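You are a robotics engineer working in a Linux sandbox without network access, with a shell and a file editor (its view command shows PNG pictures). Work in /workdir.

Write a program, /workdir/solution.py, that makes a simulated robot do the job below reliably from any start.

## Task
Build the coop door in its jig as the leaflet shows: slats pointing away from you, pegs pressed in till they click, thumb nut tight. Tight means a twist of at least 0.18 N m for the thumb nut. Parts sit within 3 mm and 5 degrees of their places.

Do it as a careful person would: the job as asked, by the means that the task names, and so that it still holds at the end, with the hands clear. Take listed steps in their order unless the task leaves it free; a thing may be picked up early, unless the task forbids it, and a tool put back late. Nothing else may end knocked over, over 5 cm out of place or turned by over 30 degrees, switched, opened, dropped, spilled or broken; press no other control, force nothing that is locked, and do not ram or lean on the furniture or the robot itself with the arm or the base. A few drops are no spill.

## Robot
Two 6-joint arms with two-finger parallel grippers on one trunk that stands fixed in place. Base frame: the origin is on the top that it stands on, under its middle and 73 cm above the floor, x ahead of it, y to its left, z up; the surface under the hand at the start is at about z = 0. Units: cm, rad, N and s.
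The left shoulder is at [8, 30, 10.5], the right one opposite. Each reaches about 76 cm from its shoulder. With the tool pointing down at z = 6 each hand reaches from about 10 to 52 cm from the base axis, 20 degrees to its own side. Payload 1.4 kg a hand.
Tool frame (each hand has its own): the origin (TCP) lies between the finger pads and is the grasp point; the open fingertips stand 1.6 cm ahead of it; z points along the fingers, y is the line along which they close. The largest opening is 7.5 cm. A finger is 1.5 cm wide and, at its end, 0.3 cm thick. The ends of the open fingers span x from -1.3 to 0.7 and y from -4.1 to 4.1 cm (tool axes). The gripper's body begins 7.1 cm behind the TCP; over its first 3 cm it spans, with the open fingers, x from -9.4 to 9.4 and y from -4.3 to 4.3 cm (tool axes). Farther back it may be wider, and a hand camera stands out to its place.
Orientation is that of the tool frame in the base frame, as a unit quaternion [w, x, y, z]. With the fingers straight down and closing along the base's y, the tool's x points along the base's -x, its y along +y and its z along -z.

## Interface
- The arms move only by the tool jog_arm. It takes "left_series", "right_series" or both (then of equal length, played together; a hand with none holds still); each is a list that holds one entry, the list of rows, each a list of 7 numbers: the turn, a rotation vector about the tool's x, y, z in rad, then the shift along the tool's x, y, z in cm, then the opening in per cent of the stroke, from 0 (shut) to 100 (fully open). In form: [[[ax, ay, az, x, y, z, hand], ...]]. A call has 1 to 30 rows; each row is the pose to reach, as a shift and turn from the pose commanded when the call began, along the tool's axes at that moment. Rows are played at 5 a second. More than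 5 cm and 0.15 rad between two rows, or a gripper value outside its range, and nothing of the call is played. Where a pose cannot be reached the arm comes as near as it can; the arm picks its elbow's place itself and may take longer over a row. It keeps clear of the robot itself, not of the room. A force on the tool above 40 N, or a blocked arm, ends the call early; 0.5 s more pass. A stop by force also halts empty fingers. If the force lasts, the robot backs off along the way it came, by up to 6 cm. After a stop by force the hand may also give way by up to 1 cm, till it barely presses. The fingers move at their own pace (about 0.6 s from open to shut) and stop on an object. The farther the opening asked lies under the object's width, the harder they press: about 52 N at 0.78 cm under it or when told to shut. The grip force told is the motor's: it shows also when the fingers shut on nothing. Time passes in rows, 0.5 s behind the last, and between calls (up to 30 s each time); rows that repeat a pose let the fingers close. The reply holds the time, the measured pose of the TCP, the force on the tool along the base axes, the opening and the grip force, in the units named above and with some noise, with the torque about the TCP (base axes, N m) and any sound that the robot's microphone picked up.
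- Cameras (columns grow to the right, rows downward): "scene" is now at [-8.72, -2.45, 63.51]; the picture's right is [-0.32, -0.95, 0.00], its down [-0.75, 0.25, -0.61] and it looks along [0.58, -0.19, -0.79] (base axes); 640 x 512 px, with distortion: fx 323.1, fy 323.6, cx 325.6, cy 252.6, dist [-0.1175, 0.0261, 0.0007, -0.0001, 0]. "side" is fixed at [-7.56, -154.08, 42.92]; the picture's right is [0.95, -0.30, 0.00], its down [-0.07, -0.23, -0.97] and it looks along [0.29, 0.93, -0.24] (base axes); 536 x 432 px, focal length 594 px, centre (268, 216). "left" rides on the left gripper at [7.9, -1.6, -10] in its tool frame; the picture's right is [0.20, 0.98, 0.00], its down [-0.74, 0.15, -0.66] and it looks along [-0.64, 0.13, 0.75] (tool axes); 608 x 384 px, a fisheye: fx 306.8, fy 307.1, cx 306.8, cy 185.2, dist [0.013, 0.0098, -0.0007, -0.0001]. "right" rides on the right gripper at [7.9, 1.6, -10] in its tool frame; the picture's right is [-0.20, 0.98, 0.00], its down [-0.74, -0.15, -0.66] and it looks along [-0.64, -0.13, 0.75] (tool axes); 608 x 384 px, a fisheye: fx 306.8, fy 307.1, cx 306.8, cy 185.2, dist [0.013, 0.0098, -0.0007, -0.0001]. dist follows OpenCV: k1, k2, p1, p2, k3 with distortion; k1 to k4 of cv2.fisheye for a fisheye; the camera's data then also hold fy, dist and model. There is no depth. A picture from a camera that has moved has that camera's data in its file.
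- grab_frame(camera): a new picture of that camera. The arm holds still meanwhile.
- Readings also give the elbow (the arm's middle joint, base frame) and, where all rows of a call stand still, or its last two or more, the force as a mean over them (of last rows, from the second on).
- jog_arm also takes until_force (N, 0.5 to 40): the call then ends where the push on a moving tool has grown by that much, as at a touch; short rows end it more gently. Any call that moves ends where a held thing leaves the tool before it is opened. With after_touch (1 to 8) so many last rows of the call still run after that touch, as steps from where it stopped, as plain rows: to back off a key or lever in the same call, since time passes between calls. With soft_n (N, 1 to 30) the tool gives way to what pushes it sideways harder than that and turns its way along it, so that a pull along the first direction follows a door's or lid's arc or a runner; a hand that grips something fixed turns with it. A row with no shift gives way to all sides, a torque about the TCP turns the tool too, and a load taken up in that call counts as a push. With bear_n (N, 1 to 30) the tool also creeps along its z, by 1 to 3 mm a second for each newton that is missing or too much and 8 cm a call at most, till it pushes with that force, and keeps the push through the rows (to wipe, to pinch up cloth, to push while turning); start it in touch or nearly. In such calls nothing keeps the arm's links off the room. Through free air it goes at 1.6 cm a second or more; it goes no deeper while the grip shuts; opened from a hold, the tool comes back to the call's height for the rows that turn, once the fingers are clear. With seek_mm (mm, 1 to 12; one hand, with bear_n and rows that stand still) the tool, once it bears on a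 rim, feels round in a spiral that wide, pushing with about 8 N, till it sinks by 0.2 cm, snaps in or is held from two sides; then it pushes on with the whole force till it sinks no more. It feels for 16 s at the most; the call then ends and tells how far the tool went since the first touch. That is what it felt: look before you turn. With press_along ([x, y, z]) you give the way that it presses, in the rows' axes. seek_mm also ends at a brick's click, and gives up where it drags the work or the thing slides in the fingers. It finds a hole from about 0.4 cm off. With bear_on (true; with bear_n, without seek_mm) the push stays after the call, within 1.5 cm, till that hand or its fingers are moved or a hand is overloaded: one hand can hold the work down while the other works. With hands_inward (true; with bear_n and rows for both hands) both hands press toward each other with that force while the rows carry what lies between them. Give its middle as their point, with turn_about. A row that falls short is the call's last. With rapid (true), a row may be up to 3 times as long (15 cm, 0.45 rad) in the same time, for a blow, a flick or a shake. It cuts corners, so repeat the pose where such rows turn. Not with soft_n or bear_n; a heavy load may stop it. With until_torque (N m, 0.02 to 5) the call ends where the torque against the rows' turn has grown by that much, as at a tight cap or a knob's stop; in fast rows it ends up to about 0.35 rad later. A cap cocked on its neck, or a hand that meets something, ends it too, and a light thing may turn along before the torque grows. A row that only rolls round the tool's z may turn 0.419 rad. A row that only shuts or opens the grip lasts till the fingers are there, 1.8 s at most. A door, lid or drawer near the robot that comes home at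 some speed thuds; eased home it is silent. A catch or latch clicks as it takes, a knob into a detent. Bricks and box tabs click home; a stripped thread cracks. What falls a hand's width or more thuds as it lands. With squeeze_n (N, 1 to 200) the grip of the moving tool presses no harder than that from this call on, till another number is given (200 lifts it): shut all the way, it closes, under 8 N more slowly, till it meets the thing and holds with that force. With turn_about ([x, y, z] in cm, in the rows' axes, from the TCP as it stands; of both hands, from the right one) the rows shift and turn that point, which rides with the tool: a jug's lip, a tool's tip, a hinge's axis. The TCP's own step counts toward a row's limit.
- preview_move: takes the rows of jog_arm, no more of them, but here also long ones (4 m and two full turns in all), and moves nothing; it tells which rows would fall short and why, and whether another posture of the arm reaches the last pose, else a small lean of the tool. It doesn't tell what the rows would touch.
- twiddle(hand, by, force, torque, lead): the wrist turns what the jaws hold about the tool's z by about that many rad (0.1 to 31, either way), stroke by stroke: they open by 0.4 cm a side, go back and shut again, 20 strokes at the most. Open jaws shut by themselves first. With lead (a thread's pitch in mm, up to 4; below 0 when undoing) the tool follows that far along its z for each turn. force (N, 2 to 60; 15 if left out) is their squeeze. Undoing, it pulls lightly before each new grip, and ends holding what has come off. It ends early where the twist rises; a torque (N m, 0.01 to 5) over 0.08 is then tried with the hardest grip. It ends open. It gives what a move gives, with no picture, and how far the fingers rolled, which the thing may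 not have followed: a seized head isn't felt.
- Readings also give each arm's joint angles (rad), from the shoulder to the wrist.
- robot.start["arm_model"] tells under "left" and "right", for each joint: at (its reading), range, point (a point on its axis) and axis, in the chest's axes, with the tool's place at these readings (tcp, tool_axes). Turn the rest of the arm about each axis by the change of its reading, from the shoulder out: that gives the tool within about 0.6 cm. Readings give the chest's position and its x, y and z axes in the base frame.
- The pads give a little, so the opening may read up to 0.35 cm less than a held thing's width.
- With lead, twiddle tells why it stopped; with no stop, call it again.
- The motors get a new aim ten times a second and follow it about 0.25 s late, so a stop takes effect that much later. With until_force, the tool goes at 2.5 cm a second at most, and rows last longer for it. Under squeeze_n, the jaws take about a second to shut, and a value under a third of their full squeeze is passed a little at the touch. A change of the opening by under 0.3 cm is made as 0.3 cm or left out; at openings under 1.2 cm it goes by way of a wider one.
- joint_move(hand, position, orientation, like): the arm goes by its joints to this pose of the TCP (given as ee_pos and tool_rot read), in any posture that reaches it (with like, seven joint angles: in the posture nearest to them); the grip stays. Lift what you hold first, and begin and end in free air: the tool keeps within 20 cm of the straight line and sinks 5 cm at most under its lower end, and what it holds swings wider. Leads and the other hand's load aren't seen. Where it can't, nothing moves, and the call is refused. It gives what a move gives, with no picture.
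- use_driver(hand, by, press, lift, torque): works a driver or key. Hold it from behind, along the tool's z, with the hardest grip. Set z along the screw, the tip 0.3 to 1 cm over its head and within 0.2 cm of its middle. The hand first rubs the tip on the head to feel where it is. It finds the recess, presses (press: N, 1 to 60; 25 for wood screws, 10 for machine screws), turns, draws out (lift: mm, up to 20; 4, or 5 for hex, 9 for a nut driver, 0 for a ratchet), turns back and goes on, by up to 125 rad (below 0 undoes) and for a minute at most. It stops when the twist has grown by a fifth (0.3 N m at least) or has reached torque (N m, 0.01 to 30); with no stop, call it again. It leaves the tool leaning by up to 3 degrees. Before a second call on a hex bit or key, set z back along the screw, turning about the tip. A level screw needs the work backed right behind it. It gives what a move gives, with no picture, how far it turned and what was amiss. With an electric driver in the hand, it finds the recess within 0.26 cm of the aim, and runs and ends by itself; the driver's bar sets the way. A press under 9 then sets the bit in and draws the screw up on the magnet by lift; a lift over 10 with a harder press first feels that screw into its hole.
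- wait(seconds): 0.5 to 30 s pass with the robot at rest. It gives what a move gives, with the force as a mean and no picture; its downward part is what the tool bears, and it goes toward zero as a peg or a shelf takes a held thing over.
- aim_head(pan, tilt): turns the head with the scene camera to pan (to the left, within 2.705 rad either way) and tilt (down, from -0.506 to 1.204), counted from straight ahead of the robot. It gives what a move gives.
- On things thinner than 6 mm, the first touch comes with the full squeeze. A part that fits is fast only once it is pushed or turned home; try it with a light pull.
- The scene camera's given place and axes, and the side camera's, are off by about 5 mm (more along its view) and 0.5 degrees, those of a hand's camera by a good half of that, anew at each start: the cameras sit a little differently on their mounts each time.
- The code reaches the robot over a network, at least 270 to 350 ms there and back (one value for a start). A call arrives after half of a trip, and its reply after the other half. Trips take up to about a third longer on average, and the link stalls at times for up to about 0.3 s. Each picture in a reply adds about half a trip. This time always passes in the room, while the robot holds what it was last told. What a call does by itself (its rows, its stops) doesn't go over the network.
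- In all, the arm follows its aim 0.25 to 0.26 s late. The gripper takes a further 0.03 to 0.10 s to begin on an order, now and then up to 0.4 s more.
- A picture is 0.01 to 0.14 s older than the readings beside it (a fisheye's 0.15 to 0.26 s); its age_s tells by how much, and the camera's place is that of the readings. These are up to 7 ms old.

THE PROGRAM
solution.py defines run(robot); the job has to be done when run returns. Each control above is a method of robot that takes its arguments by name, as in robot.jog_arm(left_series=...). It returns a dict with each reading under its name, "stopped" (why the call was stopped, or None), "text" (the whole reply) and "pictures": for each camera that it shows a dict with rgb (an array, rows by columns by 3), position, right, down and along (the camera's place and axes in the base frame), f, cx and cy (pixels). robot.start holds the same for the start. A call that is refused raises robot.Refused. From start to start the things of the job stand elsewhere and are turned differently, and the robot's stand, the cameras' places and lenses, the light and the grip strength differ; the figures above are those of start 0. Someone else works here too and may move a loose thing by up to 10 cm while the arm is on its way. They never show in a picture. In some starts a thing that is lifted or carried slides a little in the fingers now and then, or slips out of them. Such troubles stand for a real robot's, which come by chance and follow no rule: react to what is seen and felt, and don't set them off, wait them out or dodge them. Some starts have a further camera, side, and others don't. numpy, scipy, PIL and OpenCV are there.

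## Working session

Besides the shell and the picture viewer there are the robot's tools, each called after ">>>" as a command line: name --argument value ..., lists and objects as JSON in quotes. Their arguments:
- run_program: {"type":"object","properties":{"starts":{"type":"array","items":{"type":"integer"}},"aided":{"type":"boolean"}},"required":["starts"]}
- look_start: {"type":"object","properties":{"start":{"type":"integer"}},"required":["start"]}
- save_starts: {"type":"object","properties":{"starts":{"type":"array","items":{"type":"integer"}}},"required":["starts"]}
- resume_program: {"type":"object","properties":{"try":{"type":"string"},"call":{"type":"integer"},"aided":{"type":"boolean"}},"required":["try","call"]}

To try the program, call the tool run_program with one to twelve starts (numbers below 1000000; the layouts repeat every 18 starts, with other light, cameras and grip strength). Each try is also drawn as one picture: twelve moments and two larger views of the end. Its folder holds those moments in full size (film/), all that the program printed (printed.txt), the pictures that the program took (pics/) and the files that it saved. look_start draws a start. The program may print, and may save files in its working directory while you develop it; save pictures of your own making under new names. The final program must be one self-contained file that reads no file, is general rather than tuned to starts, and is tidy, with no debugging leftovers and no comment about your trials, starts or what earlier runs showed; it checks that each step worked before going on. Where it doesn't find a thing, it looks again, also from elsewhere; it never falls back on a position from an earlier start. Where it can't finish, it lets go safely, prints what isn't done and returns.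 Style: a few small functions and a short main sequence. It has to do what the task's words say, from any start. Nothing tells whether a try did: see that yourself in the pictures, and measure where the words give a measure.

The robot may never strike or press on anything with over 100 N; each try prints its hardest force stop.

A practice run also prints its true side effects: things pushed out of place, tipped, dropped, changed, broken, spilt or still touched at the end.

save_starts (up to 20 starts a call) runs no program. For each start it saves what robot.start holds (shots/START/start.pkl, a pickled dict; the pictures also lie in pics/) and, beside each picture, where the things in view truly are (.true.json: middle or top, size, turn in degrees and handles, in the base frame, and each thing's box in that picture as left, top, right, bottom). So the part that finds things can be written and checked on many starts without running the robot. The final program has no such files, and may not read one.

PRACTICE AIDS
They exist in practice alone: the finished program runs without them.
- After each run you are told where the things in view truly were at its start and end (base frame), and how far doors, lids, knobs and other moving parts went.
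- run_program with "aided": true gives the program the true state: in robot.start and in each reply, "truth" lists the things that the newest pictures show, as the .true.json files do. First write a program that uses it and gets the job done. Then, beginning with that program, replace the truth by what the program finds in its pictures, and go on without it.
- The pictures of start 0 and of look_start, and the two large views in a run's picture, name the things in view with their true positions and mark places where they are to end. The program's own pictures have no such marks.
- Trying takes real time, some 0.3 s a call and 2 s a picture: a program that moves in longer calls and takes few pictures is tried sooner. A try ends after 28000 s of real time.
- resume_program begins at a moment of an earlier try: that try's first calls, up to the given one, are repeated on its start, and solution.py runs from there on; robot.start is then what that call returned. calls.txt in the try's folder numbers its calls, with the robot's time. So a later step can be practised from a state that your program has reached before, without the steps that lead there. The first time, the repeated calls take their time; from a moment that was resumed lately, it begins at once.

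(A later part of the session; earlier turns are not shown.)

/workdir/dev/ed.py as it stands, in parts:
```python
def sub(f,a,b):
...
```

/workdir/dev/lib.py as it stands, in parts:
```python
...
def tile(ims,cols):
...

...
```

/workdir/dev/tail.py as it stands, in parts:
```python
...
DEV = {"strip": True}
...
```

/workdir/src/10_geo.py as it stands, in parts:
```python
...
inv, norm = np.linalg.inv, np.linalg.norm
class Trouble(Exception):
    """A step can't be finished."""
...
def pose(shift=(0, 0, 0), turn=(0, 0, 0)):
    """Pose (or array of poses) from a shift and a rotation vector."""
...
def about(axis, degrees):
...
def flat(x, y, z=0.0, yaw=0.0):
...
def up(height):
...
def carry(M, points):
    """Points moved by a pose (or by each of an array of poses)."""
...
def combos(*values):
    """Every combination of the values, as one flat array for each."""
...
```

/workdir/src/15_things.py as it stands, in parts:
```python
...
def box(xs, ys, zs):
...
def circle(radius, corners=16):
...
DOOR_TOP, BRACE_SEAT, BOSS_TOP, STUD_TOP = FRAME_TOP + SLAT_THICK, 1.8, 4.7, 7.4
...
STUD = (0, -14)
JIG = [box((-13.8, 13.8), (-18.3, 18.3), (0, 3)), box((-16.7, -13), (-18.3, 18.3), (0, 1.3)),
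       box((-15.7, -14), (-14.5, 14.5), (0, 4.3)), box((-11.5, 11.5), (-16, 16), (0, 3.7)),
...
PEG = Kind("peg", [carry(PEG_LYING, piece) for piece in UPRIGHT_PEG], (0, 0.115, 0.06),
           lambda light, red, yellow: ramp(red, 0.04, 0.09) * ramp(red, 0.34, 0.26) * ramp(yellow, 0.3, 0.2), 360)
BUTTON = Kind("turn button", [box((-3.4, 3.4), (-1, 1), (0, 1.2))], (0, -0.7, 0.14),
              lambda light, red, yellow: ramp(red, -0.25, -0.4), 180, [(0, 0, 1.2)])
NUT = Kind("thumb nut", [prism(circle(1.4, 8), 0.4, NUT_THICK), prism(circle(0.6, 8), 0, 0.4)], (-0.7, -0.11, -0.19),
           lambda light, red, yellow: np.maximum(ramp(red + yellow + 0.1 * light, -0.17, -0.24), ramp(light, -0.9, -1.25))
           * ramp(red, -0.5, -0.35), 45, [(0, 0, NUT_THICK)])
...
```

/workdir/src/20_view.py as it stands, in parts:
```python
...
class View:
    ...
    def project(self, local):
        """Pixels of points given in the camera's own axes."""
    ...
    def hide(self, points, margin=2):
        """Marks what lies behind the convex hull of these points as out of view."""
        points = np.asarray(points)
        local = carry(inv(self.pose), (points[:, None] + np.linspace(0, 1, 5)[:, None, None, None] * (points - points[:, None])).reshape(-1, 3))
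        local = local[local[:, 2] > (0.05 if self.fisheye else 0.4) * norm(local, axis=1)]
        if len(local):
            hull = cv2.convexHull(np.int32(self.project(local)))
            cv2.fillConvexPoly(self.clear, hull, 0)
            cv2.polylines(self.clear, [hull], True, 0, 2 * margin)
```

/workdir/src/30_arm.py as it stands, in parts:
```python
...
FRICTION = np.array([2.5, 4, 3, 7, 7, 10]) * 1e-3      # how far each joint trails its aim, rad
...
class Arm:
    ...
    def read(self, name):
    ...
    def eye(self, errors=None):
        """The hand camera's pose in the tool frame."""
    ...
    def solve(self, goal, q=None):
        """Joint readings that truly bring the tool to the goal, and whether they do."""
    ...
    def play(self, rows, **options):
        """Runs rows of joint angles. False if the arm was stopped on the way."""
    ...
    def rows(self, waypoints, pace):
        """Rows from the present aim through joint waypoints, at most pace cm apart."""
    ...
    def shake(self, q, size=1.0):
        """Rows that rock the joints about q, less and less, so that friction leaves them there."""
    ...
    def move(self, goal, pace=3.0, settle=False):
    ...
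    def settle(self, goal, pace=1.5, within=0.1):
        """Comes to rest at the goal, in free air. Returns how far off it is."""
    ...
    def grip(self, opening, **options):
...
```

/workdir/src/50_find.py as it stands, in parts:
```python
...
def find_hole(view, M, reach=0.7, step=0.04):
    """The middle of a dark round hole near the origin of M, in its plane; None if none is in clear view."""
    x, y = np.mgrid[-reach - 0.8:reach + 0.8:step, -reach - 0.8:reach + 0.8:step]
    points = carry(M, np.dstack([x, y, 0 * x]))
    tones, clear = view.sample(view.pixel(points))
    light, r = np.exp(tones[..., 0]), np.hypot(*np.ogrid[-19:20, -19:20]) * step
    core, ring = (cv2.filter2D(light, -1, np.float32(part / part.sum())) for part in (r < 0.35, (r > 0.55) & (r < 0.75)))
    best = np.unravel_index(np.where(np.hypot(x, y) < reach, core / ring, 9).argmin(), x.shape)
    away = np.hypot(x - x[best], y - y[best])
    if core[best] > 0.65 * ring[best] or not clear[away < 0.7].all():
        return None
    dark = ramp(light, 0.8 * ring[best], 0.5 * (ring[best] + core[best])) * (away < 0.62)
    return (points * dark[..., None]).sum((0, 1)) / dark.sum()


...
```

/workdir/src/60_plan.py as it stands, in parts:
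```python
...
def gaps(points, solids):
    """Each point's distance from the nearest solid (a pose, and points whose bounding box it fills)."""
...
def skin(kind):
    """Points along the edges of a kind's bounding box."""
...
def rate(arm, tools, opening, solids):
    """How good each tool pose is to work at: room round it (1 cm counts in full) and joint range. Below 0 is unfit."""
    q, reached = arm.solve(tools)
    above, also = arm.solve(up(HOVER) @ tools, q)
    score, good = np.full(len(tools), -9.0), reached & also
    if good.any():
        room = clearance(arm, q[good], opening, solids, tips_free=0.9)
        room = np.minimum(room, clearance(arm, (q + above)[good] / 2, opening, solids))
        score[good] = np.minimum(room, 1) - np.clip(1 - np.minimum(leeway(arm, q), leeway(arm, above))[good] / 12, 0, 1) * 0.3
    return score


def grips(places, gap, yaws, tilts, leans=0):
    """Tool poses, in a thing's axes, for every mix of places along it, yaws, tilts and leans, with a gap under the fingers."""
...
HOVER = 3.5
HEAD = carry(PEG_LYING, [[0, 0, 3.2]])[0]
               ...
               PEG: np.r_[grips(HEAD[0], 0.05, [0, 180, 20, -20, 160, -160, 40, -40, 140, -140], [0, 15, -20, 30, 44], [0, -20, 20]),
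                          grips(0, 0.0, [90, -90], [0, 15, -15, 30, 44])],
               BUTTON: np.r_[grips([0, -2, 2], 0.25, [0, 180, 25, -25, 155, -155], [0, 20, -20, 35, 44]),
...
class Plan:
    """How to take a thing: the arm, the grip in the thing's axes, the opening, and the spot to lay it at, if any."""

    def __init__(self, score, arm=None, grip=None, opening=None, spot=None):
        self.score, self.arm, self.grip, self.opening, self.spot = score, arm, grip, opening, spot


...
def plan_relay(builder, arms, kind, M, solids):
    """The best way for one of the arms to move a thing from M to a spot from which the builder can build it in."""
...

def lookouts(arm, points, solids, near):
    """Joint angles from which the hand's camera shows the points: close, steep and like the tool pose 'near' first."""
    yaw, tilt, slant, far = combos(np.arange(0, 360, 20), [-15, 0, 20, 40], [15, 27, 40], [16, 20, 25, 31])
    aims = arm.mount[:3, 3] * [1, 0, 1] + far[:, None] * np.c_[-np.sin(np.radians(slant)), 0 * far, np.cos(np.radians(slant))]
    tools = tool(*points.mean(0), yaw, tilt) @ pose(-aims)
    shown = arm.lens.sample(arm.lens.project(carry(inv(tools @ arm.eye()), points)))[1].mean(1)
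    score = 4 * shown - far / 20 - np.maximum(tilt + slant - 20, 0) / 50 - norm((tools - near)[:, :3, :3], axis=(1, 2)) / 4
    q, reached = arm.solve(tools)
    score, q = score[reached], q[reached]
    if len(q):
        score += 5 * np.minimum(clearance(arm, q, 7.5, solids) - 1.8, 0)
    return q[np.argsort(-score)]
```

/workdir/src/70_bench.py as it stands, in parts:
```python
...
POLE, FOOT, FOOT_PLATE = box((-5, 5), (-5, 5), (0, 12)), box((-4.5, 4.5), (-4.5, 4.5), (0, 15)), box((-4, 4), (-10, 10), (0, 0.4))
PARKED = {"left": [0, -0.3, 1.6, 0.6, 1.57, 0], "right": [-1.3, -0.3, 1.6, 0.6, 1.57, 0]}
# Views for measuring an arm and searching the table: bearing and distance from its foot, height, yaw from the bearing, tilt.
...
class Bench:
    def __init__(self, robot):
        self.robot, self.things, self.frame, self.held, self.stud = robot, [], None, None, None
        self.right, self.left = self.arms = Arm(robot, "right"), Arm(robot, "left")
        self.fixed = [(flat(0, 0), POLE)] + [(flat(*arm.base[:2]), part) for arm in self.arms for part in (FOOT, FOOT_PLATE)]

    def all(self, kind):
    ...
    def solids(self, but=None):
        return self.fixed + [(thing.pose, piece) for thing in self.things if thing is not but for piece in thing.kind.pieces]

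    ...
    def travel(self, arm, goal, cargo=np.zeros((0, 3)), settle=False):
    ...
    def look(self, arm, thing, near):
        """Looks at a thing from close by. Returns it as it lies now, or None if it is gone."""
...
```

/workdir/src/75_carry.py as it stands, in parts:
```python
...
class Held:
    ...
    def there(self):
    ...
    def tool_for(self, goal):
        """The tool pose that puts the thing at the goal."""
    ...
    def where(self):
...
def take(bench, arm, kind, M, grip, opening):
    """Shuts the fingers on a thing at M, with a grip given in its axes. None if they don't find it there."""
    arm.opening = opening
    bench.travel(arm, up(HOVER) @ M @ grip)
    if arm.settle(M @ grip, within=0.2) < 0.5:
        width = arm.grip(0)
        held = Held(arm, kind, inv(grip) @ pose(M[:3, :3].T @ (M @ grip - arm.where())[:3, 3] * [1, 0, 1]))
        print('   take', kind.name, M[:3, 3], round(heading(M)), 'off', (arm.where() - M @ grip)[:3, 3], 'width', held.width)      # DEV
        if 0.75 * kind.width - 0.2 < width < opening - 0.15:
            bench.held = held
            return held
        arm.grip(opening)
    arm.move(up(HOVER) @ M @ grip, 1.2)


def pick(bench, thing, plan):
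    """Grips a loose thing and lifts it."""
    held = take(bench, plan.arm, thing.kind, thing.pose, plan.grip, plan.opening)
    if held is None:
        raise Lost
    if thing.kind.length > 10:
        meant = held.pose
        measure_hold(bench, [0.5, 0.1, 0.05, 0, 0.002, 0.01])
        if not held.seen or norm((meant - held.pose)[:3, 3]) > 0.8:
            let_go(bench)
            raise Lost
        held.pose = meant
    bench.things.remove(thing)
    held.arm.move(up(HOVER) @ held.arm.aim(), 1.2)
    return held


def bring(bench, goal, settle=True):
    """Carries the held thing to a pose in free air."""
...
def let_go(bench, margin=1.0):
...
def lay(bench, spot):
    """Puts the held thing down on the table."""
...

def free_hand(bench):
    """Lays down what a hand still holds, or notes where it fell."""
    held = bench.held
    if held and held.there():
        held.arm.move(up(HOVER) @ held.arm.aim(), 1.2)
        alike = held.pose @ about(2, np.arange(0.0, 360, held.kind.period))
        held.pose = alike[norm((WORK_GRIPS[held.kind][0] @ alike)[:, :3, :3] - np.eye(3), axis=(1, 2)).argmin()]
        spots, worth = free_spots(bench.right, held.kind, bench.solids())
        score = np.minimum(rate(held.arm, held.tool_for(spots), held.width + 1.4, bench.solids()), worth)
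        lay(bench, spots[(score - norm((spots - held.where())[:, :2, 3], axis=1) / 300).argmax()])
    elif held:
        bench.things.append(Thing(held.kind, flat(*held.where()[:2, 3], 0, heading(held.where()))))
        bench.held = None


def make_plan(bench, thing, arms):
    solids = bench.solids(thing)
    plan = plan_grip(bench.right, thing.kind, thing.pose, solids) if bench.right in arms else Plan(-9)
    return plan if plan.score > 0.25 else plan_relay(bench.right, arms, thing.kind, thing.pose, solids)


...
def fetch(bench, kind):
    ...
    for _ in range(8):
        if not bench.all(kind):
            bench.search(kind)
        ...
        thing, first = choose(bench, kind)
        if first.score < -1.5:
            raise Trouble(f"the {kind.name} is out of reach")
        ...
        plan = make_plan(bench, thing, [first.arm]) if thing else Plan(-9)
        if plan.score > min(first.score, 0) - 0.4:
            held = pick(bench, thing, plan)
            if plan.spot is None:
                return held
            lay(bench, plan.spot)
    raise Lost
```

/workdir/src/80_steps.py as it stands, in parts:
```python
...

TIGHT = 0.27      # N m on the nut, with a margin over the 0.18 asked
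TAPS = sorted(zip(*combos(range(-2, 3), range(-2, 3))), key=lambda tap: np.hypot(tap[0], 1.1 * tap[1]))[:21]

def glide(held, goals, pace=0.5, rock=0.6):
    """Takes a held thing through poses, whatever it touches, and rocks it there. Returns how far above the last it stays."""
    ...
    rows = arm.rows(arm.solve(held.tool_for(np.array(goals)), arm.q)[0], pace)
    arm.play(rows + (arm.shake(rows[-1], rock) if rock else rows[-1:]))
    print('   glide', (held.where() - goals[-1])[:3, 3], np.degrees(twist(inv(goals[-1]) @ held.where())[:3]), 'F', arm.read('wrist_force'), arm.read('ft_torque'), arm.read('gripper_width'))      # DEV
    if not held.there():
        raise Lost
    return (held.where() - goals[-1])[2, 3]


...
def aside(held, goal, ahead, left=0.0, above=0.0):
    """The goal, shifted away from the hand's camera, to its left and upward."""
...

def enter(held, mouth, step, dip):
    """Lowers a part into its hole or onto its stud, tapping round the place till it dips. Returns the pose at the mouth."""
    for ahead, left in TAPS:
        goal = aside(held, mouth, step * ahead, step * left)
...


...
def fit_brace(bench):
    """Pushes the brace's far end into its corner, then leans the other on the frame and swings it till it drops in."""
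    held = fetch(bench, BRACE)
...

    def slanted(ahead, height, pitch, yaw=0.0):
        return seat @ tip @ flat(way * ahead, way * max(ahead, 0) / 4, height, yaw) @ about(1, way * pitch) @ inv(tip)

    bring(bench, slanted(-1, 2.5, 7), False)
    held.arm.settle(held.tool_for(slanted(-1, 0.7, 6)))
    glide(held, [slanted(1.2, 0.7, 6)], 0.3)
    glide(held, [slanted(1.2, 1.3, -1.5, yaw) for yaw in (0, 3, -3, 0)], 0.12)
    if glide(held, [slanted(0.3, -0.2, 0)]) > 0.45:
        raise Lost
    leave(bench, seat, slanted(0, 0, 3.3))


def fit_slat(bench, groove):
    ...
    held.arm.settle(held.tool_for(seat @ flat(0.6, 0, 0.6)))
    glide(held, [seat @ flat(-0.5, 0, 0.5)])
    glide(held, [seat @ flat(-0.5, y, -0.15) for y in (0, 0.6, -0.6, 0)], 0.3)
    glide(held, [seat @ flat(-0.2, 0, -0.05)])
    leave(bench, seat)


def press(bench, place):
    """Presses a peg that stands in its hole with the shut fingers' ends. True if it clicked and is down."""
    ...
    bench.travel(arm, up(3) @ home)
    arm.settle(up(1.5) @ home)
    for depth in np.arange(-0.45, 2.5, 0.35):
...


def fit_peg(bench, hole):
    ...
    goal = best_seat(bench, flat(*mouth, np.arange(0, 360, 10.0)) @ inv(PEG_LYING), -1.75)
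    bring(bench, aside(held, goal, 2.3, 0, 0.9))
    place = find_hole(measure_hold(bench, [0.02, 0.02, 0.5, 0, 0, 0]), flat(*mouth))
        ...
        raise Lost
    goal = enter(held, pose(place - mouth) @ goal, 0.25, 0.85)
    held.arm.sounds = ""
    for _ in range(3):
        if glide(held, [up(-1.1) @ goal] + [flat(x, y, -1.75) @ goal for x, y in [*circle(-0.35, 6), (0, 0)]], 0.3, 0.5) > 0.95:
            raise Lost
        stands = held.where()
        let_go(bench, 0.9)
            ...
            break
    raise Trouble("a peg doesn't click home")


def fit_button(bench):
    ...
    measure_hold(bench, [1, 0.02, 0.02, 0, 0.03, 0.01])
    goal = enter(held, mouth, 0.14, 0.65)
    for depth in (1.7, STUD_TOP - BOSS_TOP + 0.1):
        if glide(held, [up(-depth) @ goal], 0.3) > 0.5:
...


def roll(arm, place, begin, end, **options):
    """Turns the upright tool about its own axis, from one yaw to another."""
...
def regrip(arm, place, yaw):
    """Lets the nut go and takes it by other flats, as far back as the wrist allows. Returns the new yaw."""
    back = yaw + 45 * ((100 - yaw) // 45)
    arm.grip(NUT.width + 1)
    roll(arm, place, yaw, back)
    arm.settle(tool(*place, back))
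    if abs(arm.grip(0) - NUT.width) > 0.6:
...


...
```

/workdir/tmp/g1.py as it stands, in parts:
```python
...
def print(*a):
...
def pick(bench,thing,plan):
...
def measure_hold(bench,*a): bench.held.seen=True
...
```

View /workdir/tmp/a.png

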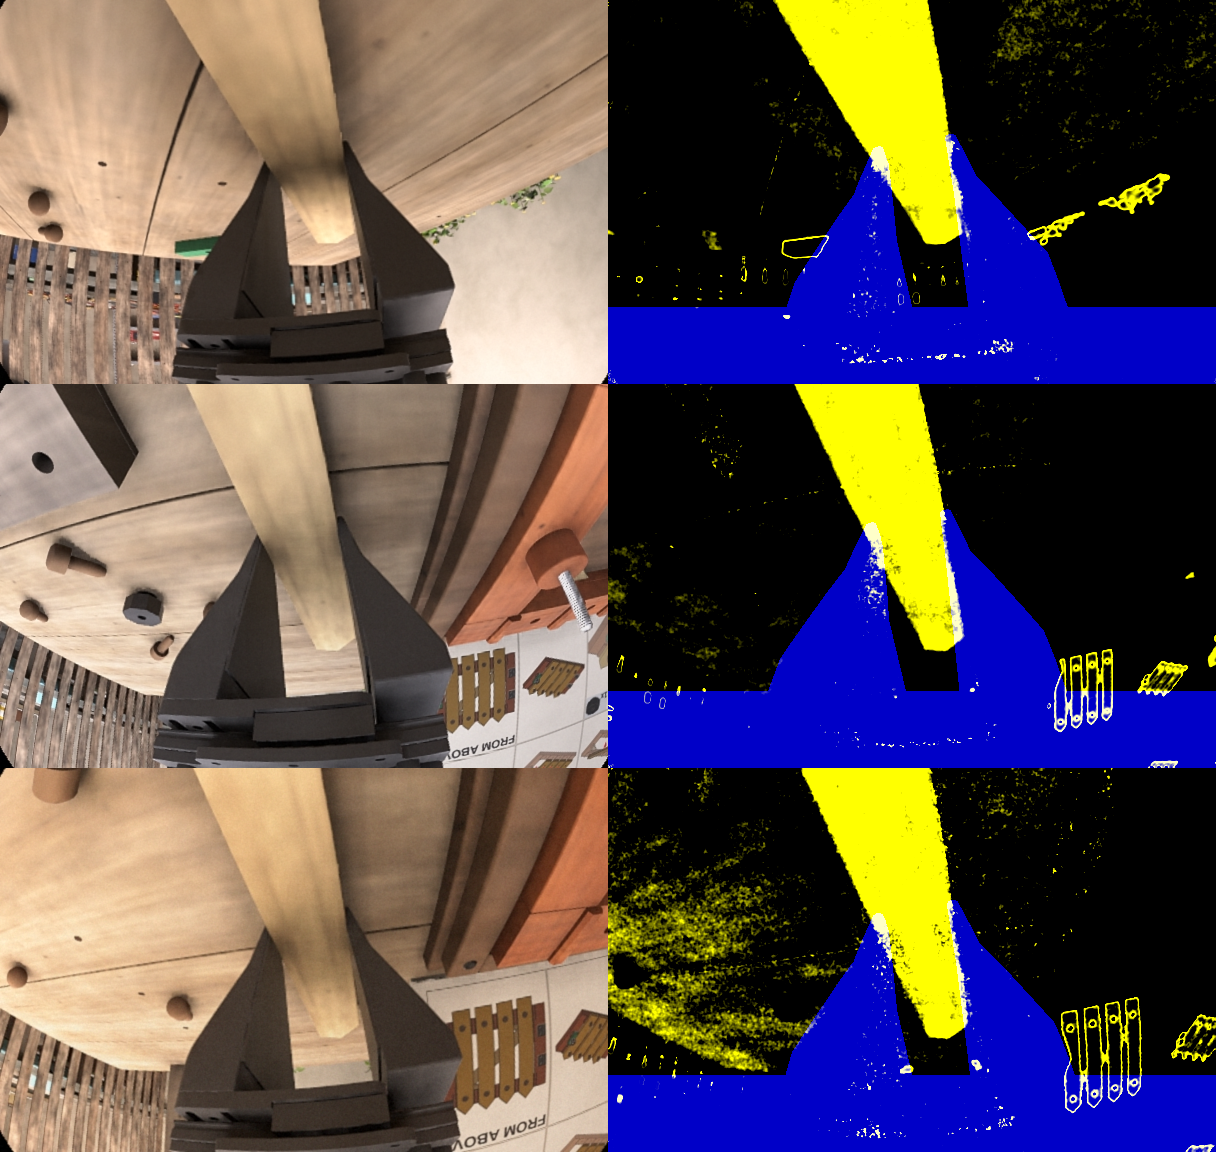

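```bash
cd /workdir && cp -r src tmp/src_022 && python3 - <<'E'
exec(open('dev/ed.py').read())
# masks that follow curved edges
sub('src/20_view.py','''        if len(local):
            hull = cv2.convexHull(np.int32(self.project(local)))
            cv2.fillConvexPoly(self.clear, hull, 0)
            cv2.polylines(self.clear, [hull], True, 0, 2 * margin)
''','''        if len(local):
            hull = local[cv2.convexHull(np.float32(local[:, :2] / local[:, 2:]), returnPoints=False)[:, 0]]
            edge = np.int32(self.project(np.linspace(hull, np.roll(hull, -1, 0), 12, axis=1).reshape(-1, 3)))
            cv2.fillPoly(self.clear, [edge], 0)
            cv2.polylines(self.clear, [edge], True, 0, 2 * margin)
''')
sub('src/15_things.py','JIG = [box((-13.8, 13.8), (-18.3, 18.3), (0, 3)), box((-16.7, -13), (-18.3, 18.3), (0, 1.3)),',
    'JIG = [box((-13.7, 13.7), (-18.2, 18.2), (0, 2.5)), box((-16.8, 14.1), (-18.55, 18.55), (0, 1.25)),')
# keep-out round the arms' feet
sub('src/70_bench.py','''        return self.fixed + [(thing.pose, piece) for thing in self.things if thing is not but for piece in thing.kind.pieces]''',
'''        return (self.fixed + [(flat(*arm.base[:2]), OVER_PLATE) for arm in self.arms]
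                + [(thing.pose, piece) for thing in self.things if thing is not but for piece in thing.kind.pieces])''')
sub('src/70_bench.py','''PARKED = {''','''OVER_PLATE = box((-4, 4), (-10, 10), (3, 4.5))      # where the robot doesn't let a hand go
PARKED = {''')
sub('src/60_plan.py','''        score[good] = np.minimum(room, 1) - np.clip(''','''        score[good] = np.minimum(room, 1) + 12 * np.minimum(room - 0.25, 0)
        score[good] -= np.clip(''')
sub('src/60_plan.py',"grips(0, 0.0, [90, -90], [0, 15, -15, 30, 44])]","grips(0, -0.1, [90, -90], [0, 15, -15, 30, 44])]")
sub('src/60_plan.py','''    """How to take a thing: the arm, the grip in the thing's axes, the opening, and the spot to lay it at, if any."""

    def __init__(self, score, arm=None, grip=None, opening=None, spot=None):
        self.score, self.arm, self.grip, self.opening, self.spot = score, arm, grip, opening, spot
''','''    """How to take a thing: the arm, the grip in the thing's axes, the opening, and the spot to lay or drag it to, if any."""

    def __init__(self, score, arm=None, grip=None, opening=None, spot=None, drag=False):
        self.score, self.arm, self.grip, self.opening, self.spot, self.drag = score, arm, grip, opening, spot, drag
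''')
sub('src/60_plan.py','''def lookouts(''','''def plan_drag(arm, kind, M, solids):
    """The best way to draw a thing a little toward free room and into reach, with the fingers' ends on its top."""
    ways = flat(*circle(1, 16).T[..., None] * [0.5, 2, 4])
    rooms = gaps(carry(ways @ M, skin(kind)), solids).min(2)
    far = norm((ways[:, -1] @ M)[:, :2, 3] - arm.base[:2], axis=1)
    way = ways[(np.minimum(rooms, [0.3, 1, 3]) @ [5, 1, 0.3] - np.maximum(np.abs(far - 33) - 9, 0) / 5).argmax(), -1]
    places = HEAD[0] if kind is PEG else kind.length * np.array([0, -0.15, 0.15, -0.3, 0.3, -0.4, 0.4])
    touches = up(kind.height) @ grips(places, 0, np.arange(0, 360, 180 if kind is PEG else 20), [0, 15, 30, 44])
    score = np.minimum(*(rate(arm, shift @ M @ touches, 0.9, solids) for shift in (np.eye(4), way)))
    score -= (1 + touches[:, 2, 2]) / 2 + np.abs(touches[:, 0, 3]) / 30
    return Plan(score.max() / 2 - 1.8, arm, touches[score.argmax()], 0.9, way @ M, True)


def lookouts(''')
sub('src/75_carry.py','''        arm.grip(opening)
    arm.move(up(HOVER) @ M @ grip, 1.2)
''','''        arm.grip(opening)
    else:
        arm.barred = np.r_[arm.barred, [arm.solve(M @ grip)[0]]]
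    arm.move(up(HOVER) @ M @ grip, 1.2)
''')
sub('src/75_carry.py','''    """Grips a loose thing and lifts it."""''','''    """Grips a loose thing and lifts it. A long one that seems to have been shifted lengthwise gets one more look."""''')
sub('src/75_carry.py','''    if thing.kind.length > 10:
        meant = held.pose
        measure_hold(bench, [0.5, 0.1, 0.05, 0, 0.002, 0.01])
        if not held.seen or norm((meant - held.pose)[:3, 3]) > 0.8:
            let_go(bench)
            raise Lost
        held.pose = meant
''','''    if thing.kind.length > 10:
        meant = held.pose
        measure_hold(bench, [0.5, 0.1, 0.05, 0, 0.002, 0.01])
        bench.in_doubt = not bench.in_doubt and (not held.seen or norm((meant - held.pose)[:3, 3]) > 0.8)
        held.pose = meant
        if bench.in_doubt:
            let_go(bench)
            raise Lost
''')
sub('src/70_bench.py',"        self.robot, self.things, self.frame, self.held, self.stud = robot, [], None, None, None\n",
 "        self.robot, self.things, self.frame, self.held, self.stud, self.in_doubt = robot, [], None, None, None, False\n")
sub('src/75_carry.py','''def free_hand(bench):''','''def drag(bench, thing, plan):
    """Draws a thing along the table with the fingers' ends on its top."""
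    arm, begin, end = plan.arm, thing.pose @ plan.grip, plan.spot @ plan.grip
    arm.opening = plan.opening
    bench.travel(arm, up(HOVER) @ begin)
    arm.settle(up(0.4) @ begin)
    for goal, pace in ((up(-0.4) @ begin, 0.3), (up(-0.4) @ end, 0.5), (up(HOVER) @ end, 1.2)):
        arm.move(goal, pace)
        print('   drag', (arm.where() - goal)[:3, 3], arm.read('wrist_force'))      # DEV
    thing.pose = plan.spot


def free_hand(bench):''')
sub('src/75_carry.py','''    return plan if plan.score > 0.25 else plan_relay(bench.right, arms, thing.kind, thing.pose, solids)
''','''    if plan.score < 0.25:
        plan = plan_relay(bench.right, arms, thing.kind, thing.pose, solids)
    if plan.score < -1.3:
        plan = max([plan] + [plan_drag(arm, thing.kind, thing.pose, solids) for arm in arms], key=lambda plan: plan.score)
    return plan
''')
sub('src/75_carry.py','''        if first.score < -1.5:''','''        if first.score < -3:''')
sub('src/75_carry.py','''        if plan.score > min(first.score, 0) - 0.4:
            held = pick(bench, thing, plan)
            if plan.spot is None:
                return held
            lay(bench, plan.spot)
''','''        if plan.score < min(first.score, 0) - 0.4:
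            continue
        if plan.spot is None:
            return pick(bench, thing, plan)
        if plan.drag:
            drag(bench, thing, plan)
        else:
            pick(bench, thing, plan)
            lay(bench, plan.spot)
''')
# steps
sub('src/80_steps.py','TIGHT = 0.27 ','TIGHT = 0.32 ')
sub('src/80_steps.py','TAPS = sorted(zip(*combos(range(-2, 3), range(-2, 3))), key=lambda tap: np.hypot(tap[0], 1.1 * tap[1]))[:21]',
    'TAPS = sorted(zip(*combos(range(-3, 4), range(-3, 4))), key=lambda tap: np.hypot(tap[0] - 0.1, 1.2 * tap[1]))')
sub('src/80_steps.py','''    arm.play(rows + (arm.shake(rows[-1], rock) if rock else rows[-1:]))
''','''    ahead = rows + FRICTION * np.tanh(np.diff([arm.q] + rows, axis=0) / 0.0005)
    arm.play(list(ahead) + (arm.shake(rows[-1], rock) if rock else rows[-1:]))
''')
sub('src/80_steps.py','def enter(held, mouth, step, dip):','def enter(held, mouth, step, dip, tries):')
sub('src/80_steps.py','for ahead, left in TAPS:','for ahead, left in TAPS[:tries]:')
sub('src/80_steps.py','''    """Pushes the brace's far end into its corner, then leans the other on the frame and swings it till it drops in."""''',
'''    """Pushes the brace's far end into its corner, then swings the other against the frame's long side and lowers it there."""''')
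sub('src/80_steps.py','''    def slanted(ahead, height, pitch, yaw=0.0):
        return seat @ tip @ flat(way * ahead, way * max(ahead, 0) / 4, height, yaw) @ about(1, way * pitch) @ inv(tip)

    bring(bench, slanted(-1, 2.5, 7), False)
    held.arm.settle(held.tool_for(slanted(-1, 0.7, 6)))
    glide(held, [slanted(1.2, 0.7, 6)], 0.3)
    glide(held, [slanted(1.2, 1.3, -1.5, yaw) for yaw in (0, 3, -3, 0)], 0.12)
    if glide(held, [slanted(0.3, -0.2, 0)]) > 0.45:
        raise Lost
''','''    def slanted(ahead, height, pitch, yaw=0.0, roll=0.0):
        shift = flat(way * ahead, way * max(ahead, 0) / 4, height, yaw)
        return seat @ tip @ shift @ about(1, way * pitch) @ about(0, way * roll) @ inv(tip)

    bring(bench, slanted(-1, 2.5, 7, -2), False)
    held.arm.settle(held.tool_for(slanted(-1, 0.7, 6, -2)))
    glide(held, [slanted(1.2, 0.7, 6, -2)], 0.3)
    glide(held, [slanted(1.2, 1.0, -0.8, yaw, 4) for yaw in (-2.5, 3)], 0.2)
    glide(held, [slanted(1.2, 1.0, -0.8, 2.2)], 0.2)
    if glide(held, [slanted(1.0, -0.1, -0.5, 1.5), slanted(0.3, -0.2, 0)], 0.3) > 0.45:
        raise Lost
''')
sub('src/80_steps.py','''    glide(held, [seat @ flat(-0.5, 0, 0.5)])
    glide(held, [seat @ flat(-0.5, y, -0.15) for y in (0, 0.6, -0.6, 0)], 0.3)
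    glide(held, [seat @ flat(-0.2, 0, -0.05)])
''','''    glide(held, [seat @ flat(-0.7, 0, 0.5)])
    glide(held, [seat @ flat(-0.7, y, -0.15) for y in (0, 0.6, -0.6, 0)], 0.3)
    glide(held, [seat @ flat(-0.4, 0, -0.05)])
''')
sub('src/80_steps.py','arm.settle(up(1.5) @ home)','arm.settle(up(1.7) @ home)')
sub('src/80_steps.py','aside(held, goal, 2.3, 0, 0.9)','aside(held, goal, 2.7, 0, 0.9)')
sub('src/50_find.py','not clear[away < 0.7].all()','not clear[away < 0.6].all()')
sub('src/80_steps.py','''    goal = enter(held, pose(place - mouth) @ goal, 0.25, 0.85)
    held.arm.sounds = ""
    for _ in range(3):
        if glide(held, [up(-1.1) @ goal] + [flat(x, y, -1.75) @ goal for x, y in [*circle(-0.35, 6), (0, 0)]], 0.3, 0.5) > 0.95:
            raise Lost
''','''    goal = enter(held, pose(place - mouth) @ goal, 0.25, 0.85, 5)
    held.arm.sounds = ""
    for _ in range(3):
        stir(held, goal)
''')
sub('src/80_steps.py','''    raise Trouble("a peg doesn't click home")
''','''    raise Lost
''')
sub('src/80_steps.py','''def press(bench, place):''','''def stir(held, mouth):
    """Circles a peg in its slat while it sinks, till its tip has found the frame's hole."""
    for radius in (0.35, 0.55, 0.75):
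        coil = np.c_[np.tile(circle(radius, 6), (2, 1)), np.linspace(-1.05, -1.7, 12)]
        short = glide(held, pose([(0, 0, -0.95), *coil, (0, 0, -1.75)]) @ mouth, 0.4, 0.5)
        if short < 0.38:
            return
    if short > 0.72:
        raise Lost


def press(bench, place):''')
sub('src/80_steps.py','''    goal = enter(held, mouth, 0.14, 0.65)
    for depth''','''    goal = enter(held, mouth, 0.14, 0.65, 31)
    for depth''')
sub('src/80_steps.py','''    goal = enter(held, mouth, 0.14, 0.65)
    glide(held, [up(-1.0) @ goal], 0.3, 0.5)''','''    goal = enter(held, mouth, 0.14, 0.65, 31)
    glide(held, [up(-1.0) @ goal], 0.3, 0.5)''')
sub('src/80_steps.py','''    arm.grip(NUT.width + 1)
    roll(arm, place, yaw, back)''','''    arm.grip(NUT.width + 1)
    place[2] = BOSS_TOP + BUTTON.height + 2.3
    roll(arm, place, yaw, back)''')
sub('src/80_steps.py','''"""Lets the nut go and takes it by other flats, as far back as the wrist allows. Returns the new yaw."""''','''"""Lets the nut go and takes it low down by other flats, as far back as the wrist allows. Returns the new yaw."""''')
E
grep -n "screw_down" src/80_steps.py; sed -n '/^def calibrate/,$p' src/40_calib.py | tail -8; cat tmp/g1.py | head -70
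```

```text
184:def screw_down(arm, place):
215:        screw_down(held.arm, np.r_[goal[:2, 3], held.tool_for(up(-0.9) @ goal)[2, 3]])
                sights = np.r_[sights, [[number, mark, *dot[:2]]]]
        if len(sights) > 2:
            misses = fit_errors(arm, views, sights, marks, anchors, tips)
    for view in views:
        view.pose = arm.true(view.q) @ arm.eye()
    print('   calib', arm.side, len(misses), np.percentile(misses, [50, 90]), np.degrees(arm.errors[:6]), arm.errors[12:15])      # DEV


# dry run of the steps: kinematic fake, vision stubbed with the truth
exec(open('/workdir/tmp/p1.py').read().split("if __name__")[0]); exec(open('/workdir/dev/fake.py').read().split("if __name__")[0])
import traceback as _tb
_print=print; OUT=[]
def print(*a):
    if 'LOST' in str(a[0]): OUT.append('LOST'+str(a[1:]))
class F2(Fake):
    def jog_arm(s,**k):
        r=Fake.jog_arm(s,**k); s.calls+=1; r['heard']='snap'
        for h in s.M:
            if h+'_series' in k: r[h+'_gripper_width']=max(k[h+'_series'][0][-1][6]*.075,s.w)
        return r
    def aim_head(s,**k): pass
    w=0; calls=0
def screw_down(arm,place): roll(arm,place,0,-90); regrip(arm,place,-90.)
def setup(n):
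    r=F2(n,globals()); b=Bench(r); b.find_jig(); T=alltruth(n)
    b.fixed=[(flat(37,-19) if M is b.frame else M,c) for M,c in b.fixed]; b.frame=flat(37,-19)
    b.things=[Thing(k,M) for k in KINDS for M in tposes(T,k)]
    for a in b.arms: a.tone=np.float32([0,.15,.25])
    def notice(view,kinds): return list(b.things)
    b.notice=notice; b.inspect=lambda kind,g: g[0]; return r,b
_pick=pick
def pick(bench,thing,plan):
    OUT.append(thing.kind.name[:2]+('' if plan.spot is None else plan.arm.side[0].upper())+'%.1f'%plan.score+('' if plan.score>0.2 else '[%.0f %.0f %.0f g%.0f l%.0f t%.0f]'%(*thing.pose[:2,3],heading(thing.pose),np.degrees(np.arctan2(-plan.grip[0,1],plan.grip[1,1])),np.degrees(np.arcsin(plan.grip[2,1])),np.degrees(np.arccos(-plan.grip[2,2])))))
    bench.robot.w=span(thing.kind,plan.grip)-.1; return _pick(bench,thing,plan)
def measure_hold(bench,*a): bench.held.seen=True
def find_hole(view,M,*a): return M[:3,3]
_press=press
def press(*a): _press(*a); return True
_bs=best_seat
def best_seat(bench,seats,h=0):
    s=_bs(bench,seats,h); v=rate(bench.held.arm,bench.held.tool_for(up(h)@s[None]),bench.held.width+1,bench.solids())[0]
    if v<0.3: OUT.append('seat%.1f'%v)
    return s
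if __name__=='__main__':
  for n in map(int,sys.argv[1:]):
    r,b=setup(n); t=time.time(); OUT.clear()
    try:
        for st in STEPS[1:]: persist(b,*st[1:])
        stand_clear(b)
    except Trouble as e: OUT.append(repr(e))
    _print(n,r.calls,'%.0fs'%(time.time()-t),' '.join(OUT),flush=True)
```

```bash
cd /workdir && ls && wc -l src/*.py && cat dev/build.sh dev/tail.py dev/e7.py dev/rs.py
```

```text
__pycache__
dev
pics
runs
shots
solution.py
src
start0
tmp
   79 src/10_geo.py
   62 src/15_things.py
   79 src/20_view.py
   29 src/25_hand.py
  176 src/30_arm.py
  126 src/40_calib.py
  176 src/50_find.py
  171 src/60_plan.py
  181 src/70_bench.py
  164 src/75_carry.py
  220 src/80_steps.py
   39 src/90_main.py
 1502 total
#!/bin/bash
# usage: dev/build.sh [extra files...]   (dev build, with logger)
cd /workdir; cat src/[0-9]*.py "$@" dev/tail.py > solution.py; python3 -m py_compile solution.py && wc -l solution.py


# ---------------------------------------------------------------- DEV
import pickle as _pk, time as _tm, traceback as _tb
class Logger:
    def __init__(s, robot): s._r = robot; s.start = robot.start; s.log = []; s.Refused = robot.Refused; s.truth = robot.start.get('truth')
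    def __getattr__(s, name):
        def call(**k):
            r = getattr(s._r, name)(**k)
            e = dict(r); e['pictures'] = {c: {a: b for a, b in p.items() if a != 'rgb'} for c, p in (r.get('pictures') or {}).items()}
            s.log.append(dict(name=name, args=k, reply=e))
            if r.get('truth'): s.truth = r['truth']
            if r.get('stopped'): print('  [%d] %s stopped: %s' % (len(s.log), name, r['stopped']))
            return r
        return call
_run = run
DEV = {"strip": True}
_print = print
np.set_printoptions(suppress=True, linewidth=220, precision=2)
def print(*a):
    with open('out.txt', 'a') as f: _print('[%d]' % len(DEV['robot'].log), *a, file=f)
def run(robot):
    r = Logger(robot); DEV['robot'] = r; t = _tm.process_time()
    try: _run(r)
    except Exception as e: print(_tb.format_exc()); _print('CRASH', repr(e)[:100])
    finally:
        _pk.dump(dict(start=robot.start, log=r.log, extra={k: v for k, v in DEV.items() if k != 'robot'}), open('log.pkl', 'wb'))
        _print('calls', len(r.log), 'cpu %.0f' % (_tm.process_time() - t))


def run(robot):
    bench = Bench(robot)
    for name, *step in STEPS:
        print('STEP', name)
        try: persist(bench, *step)
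        except (Trouble, robot.Refused) as e:
            print('TROUBLE', name, e); _print('TROUBLE', name, e)
            DEV['bad'] = DEV.get('bad', 0) + 1
            if name in ('survey', 'turn button') or DEV['bad'] > 1: break
        if name == 'survey': print('frame', bench.frame[:2, 3], [t.kind.name[-4:] for t in bench.things])
        report(bench, name, {'survey': 'xx', 'turn button': 'ut', 'thumb nut': 'ut'}.get(name, name.split()[0]))
    else:
        if DEV.get('strip'):
            arm = bench.right; place = np.r_[bench.stud, 8.6]; arm.opening = 4.8; bench.fixed.pop()
            bench.travel(arm, tool(*bench.stud, 12, 90), settle=True); arm.settle(tool(*place, 90)); print('width', arm.grip(0))
            for yaw in np.arange(85, -90, -5.0):
                q = arm.solve(tool(*place, yaw), arm.q)[0]; arm.play([q] + arm.shake(q, 0.5))
                print('strip %.0f %.1f' % (yaw, wrap(heading(arm.where()) + 180)), arm.read('ft_torque')[2], arm.read('gripper_width'), arm.sounds)
                if 'crack' in arm.sounds: break
            arm.grip(4); arm.move(up(3) @ arm.aim())
    stand_clear(bench)
# dev helpers: keep / restore / report
def keep(bench):
    DEV.setdefault('states', {})[len(bench.robot.log) + DEV.get('base', 0)] = dict(frame=bench.frame, fixed=list(bench.fixed), things=[(KINDS.index(t.kind), t.pose, t.distance) for t in bench.things],
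        arms=[dict(errors=a.errors, q=a.q, opening=a.opening, tone=a.tone, reply={k: v for k, v in a.reply.items() if k != 'pictures'}) for a in bench.arms])
def report(bench, tag, names=''):
    v = bench.robot.grab_frame(camera='right')
    print(tag, [(t['name'][-5:], t['centre'], t['yaw'], t['tilt']) for t in v.get('truth') or [] if abs(t['centre'][0] - 37) < 14 and abs(t['centre'][1] + 19) < 16 and names in t['name']])
    keep(bench)
def restore(robot, run, call):
    import pickle
    D = pickle.load(open(f'/workdir/runs/{run}/log.pkl', 'rb')); S = D['extra']['states'][call]
    robot.start = D['start']; DEV['base'] = call
    bench = Bench(robot); bench.frame = S['frame']; bench.fixed += S['fixed'][5:]
    bench.things = [Thing(KINDS[k], M, d) for k, M, d in S['things']]
    for a, s in zip(bench.arms, S['arms']): a.__dict__.update(s)
    return bench
```

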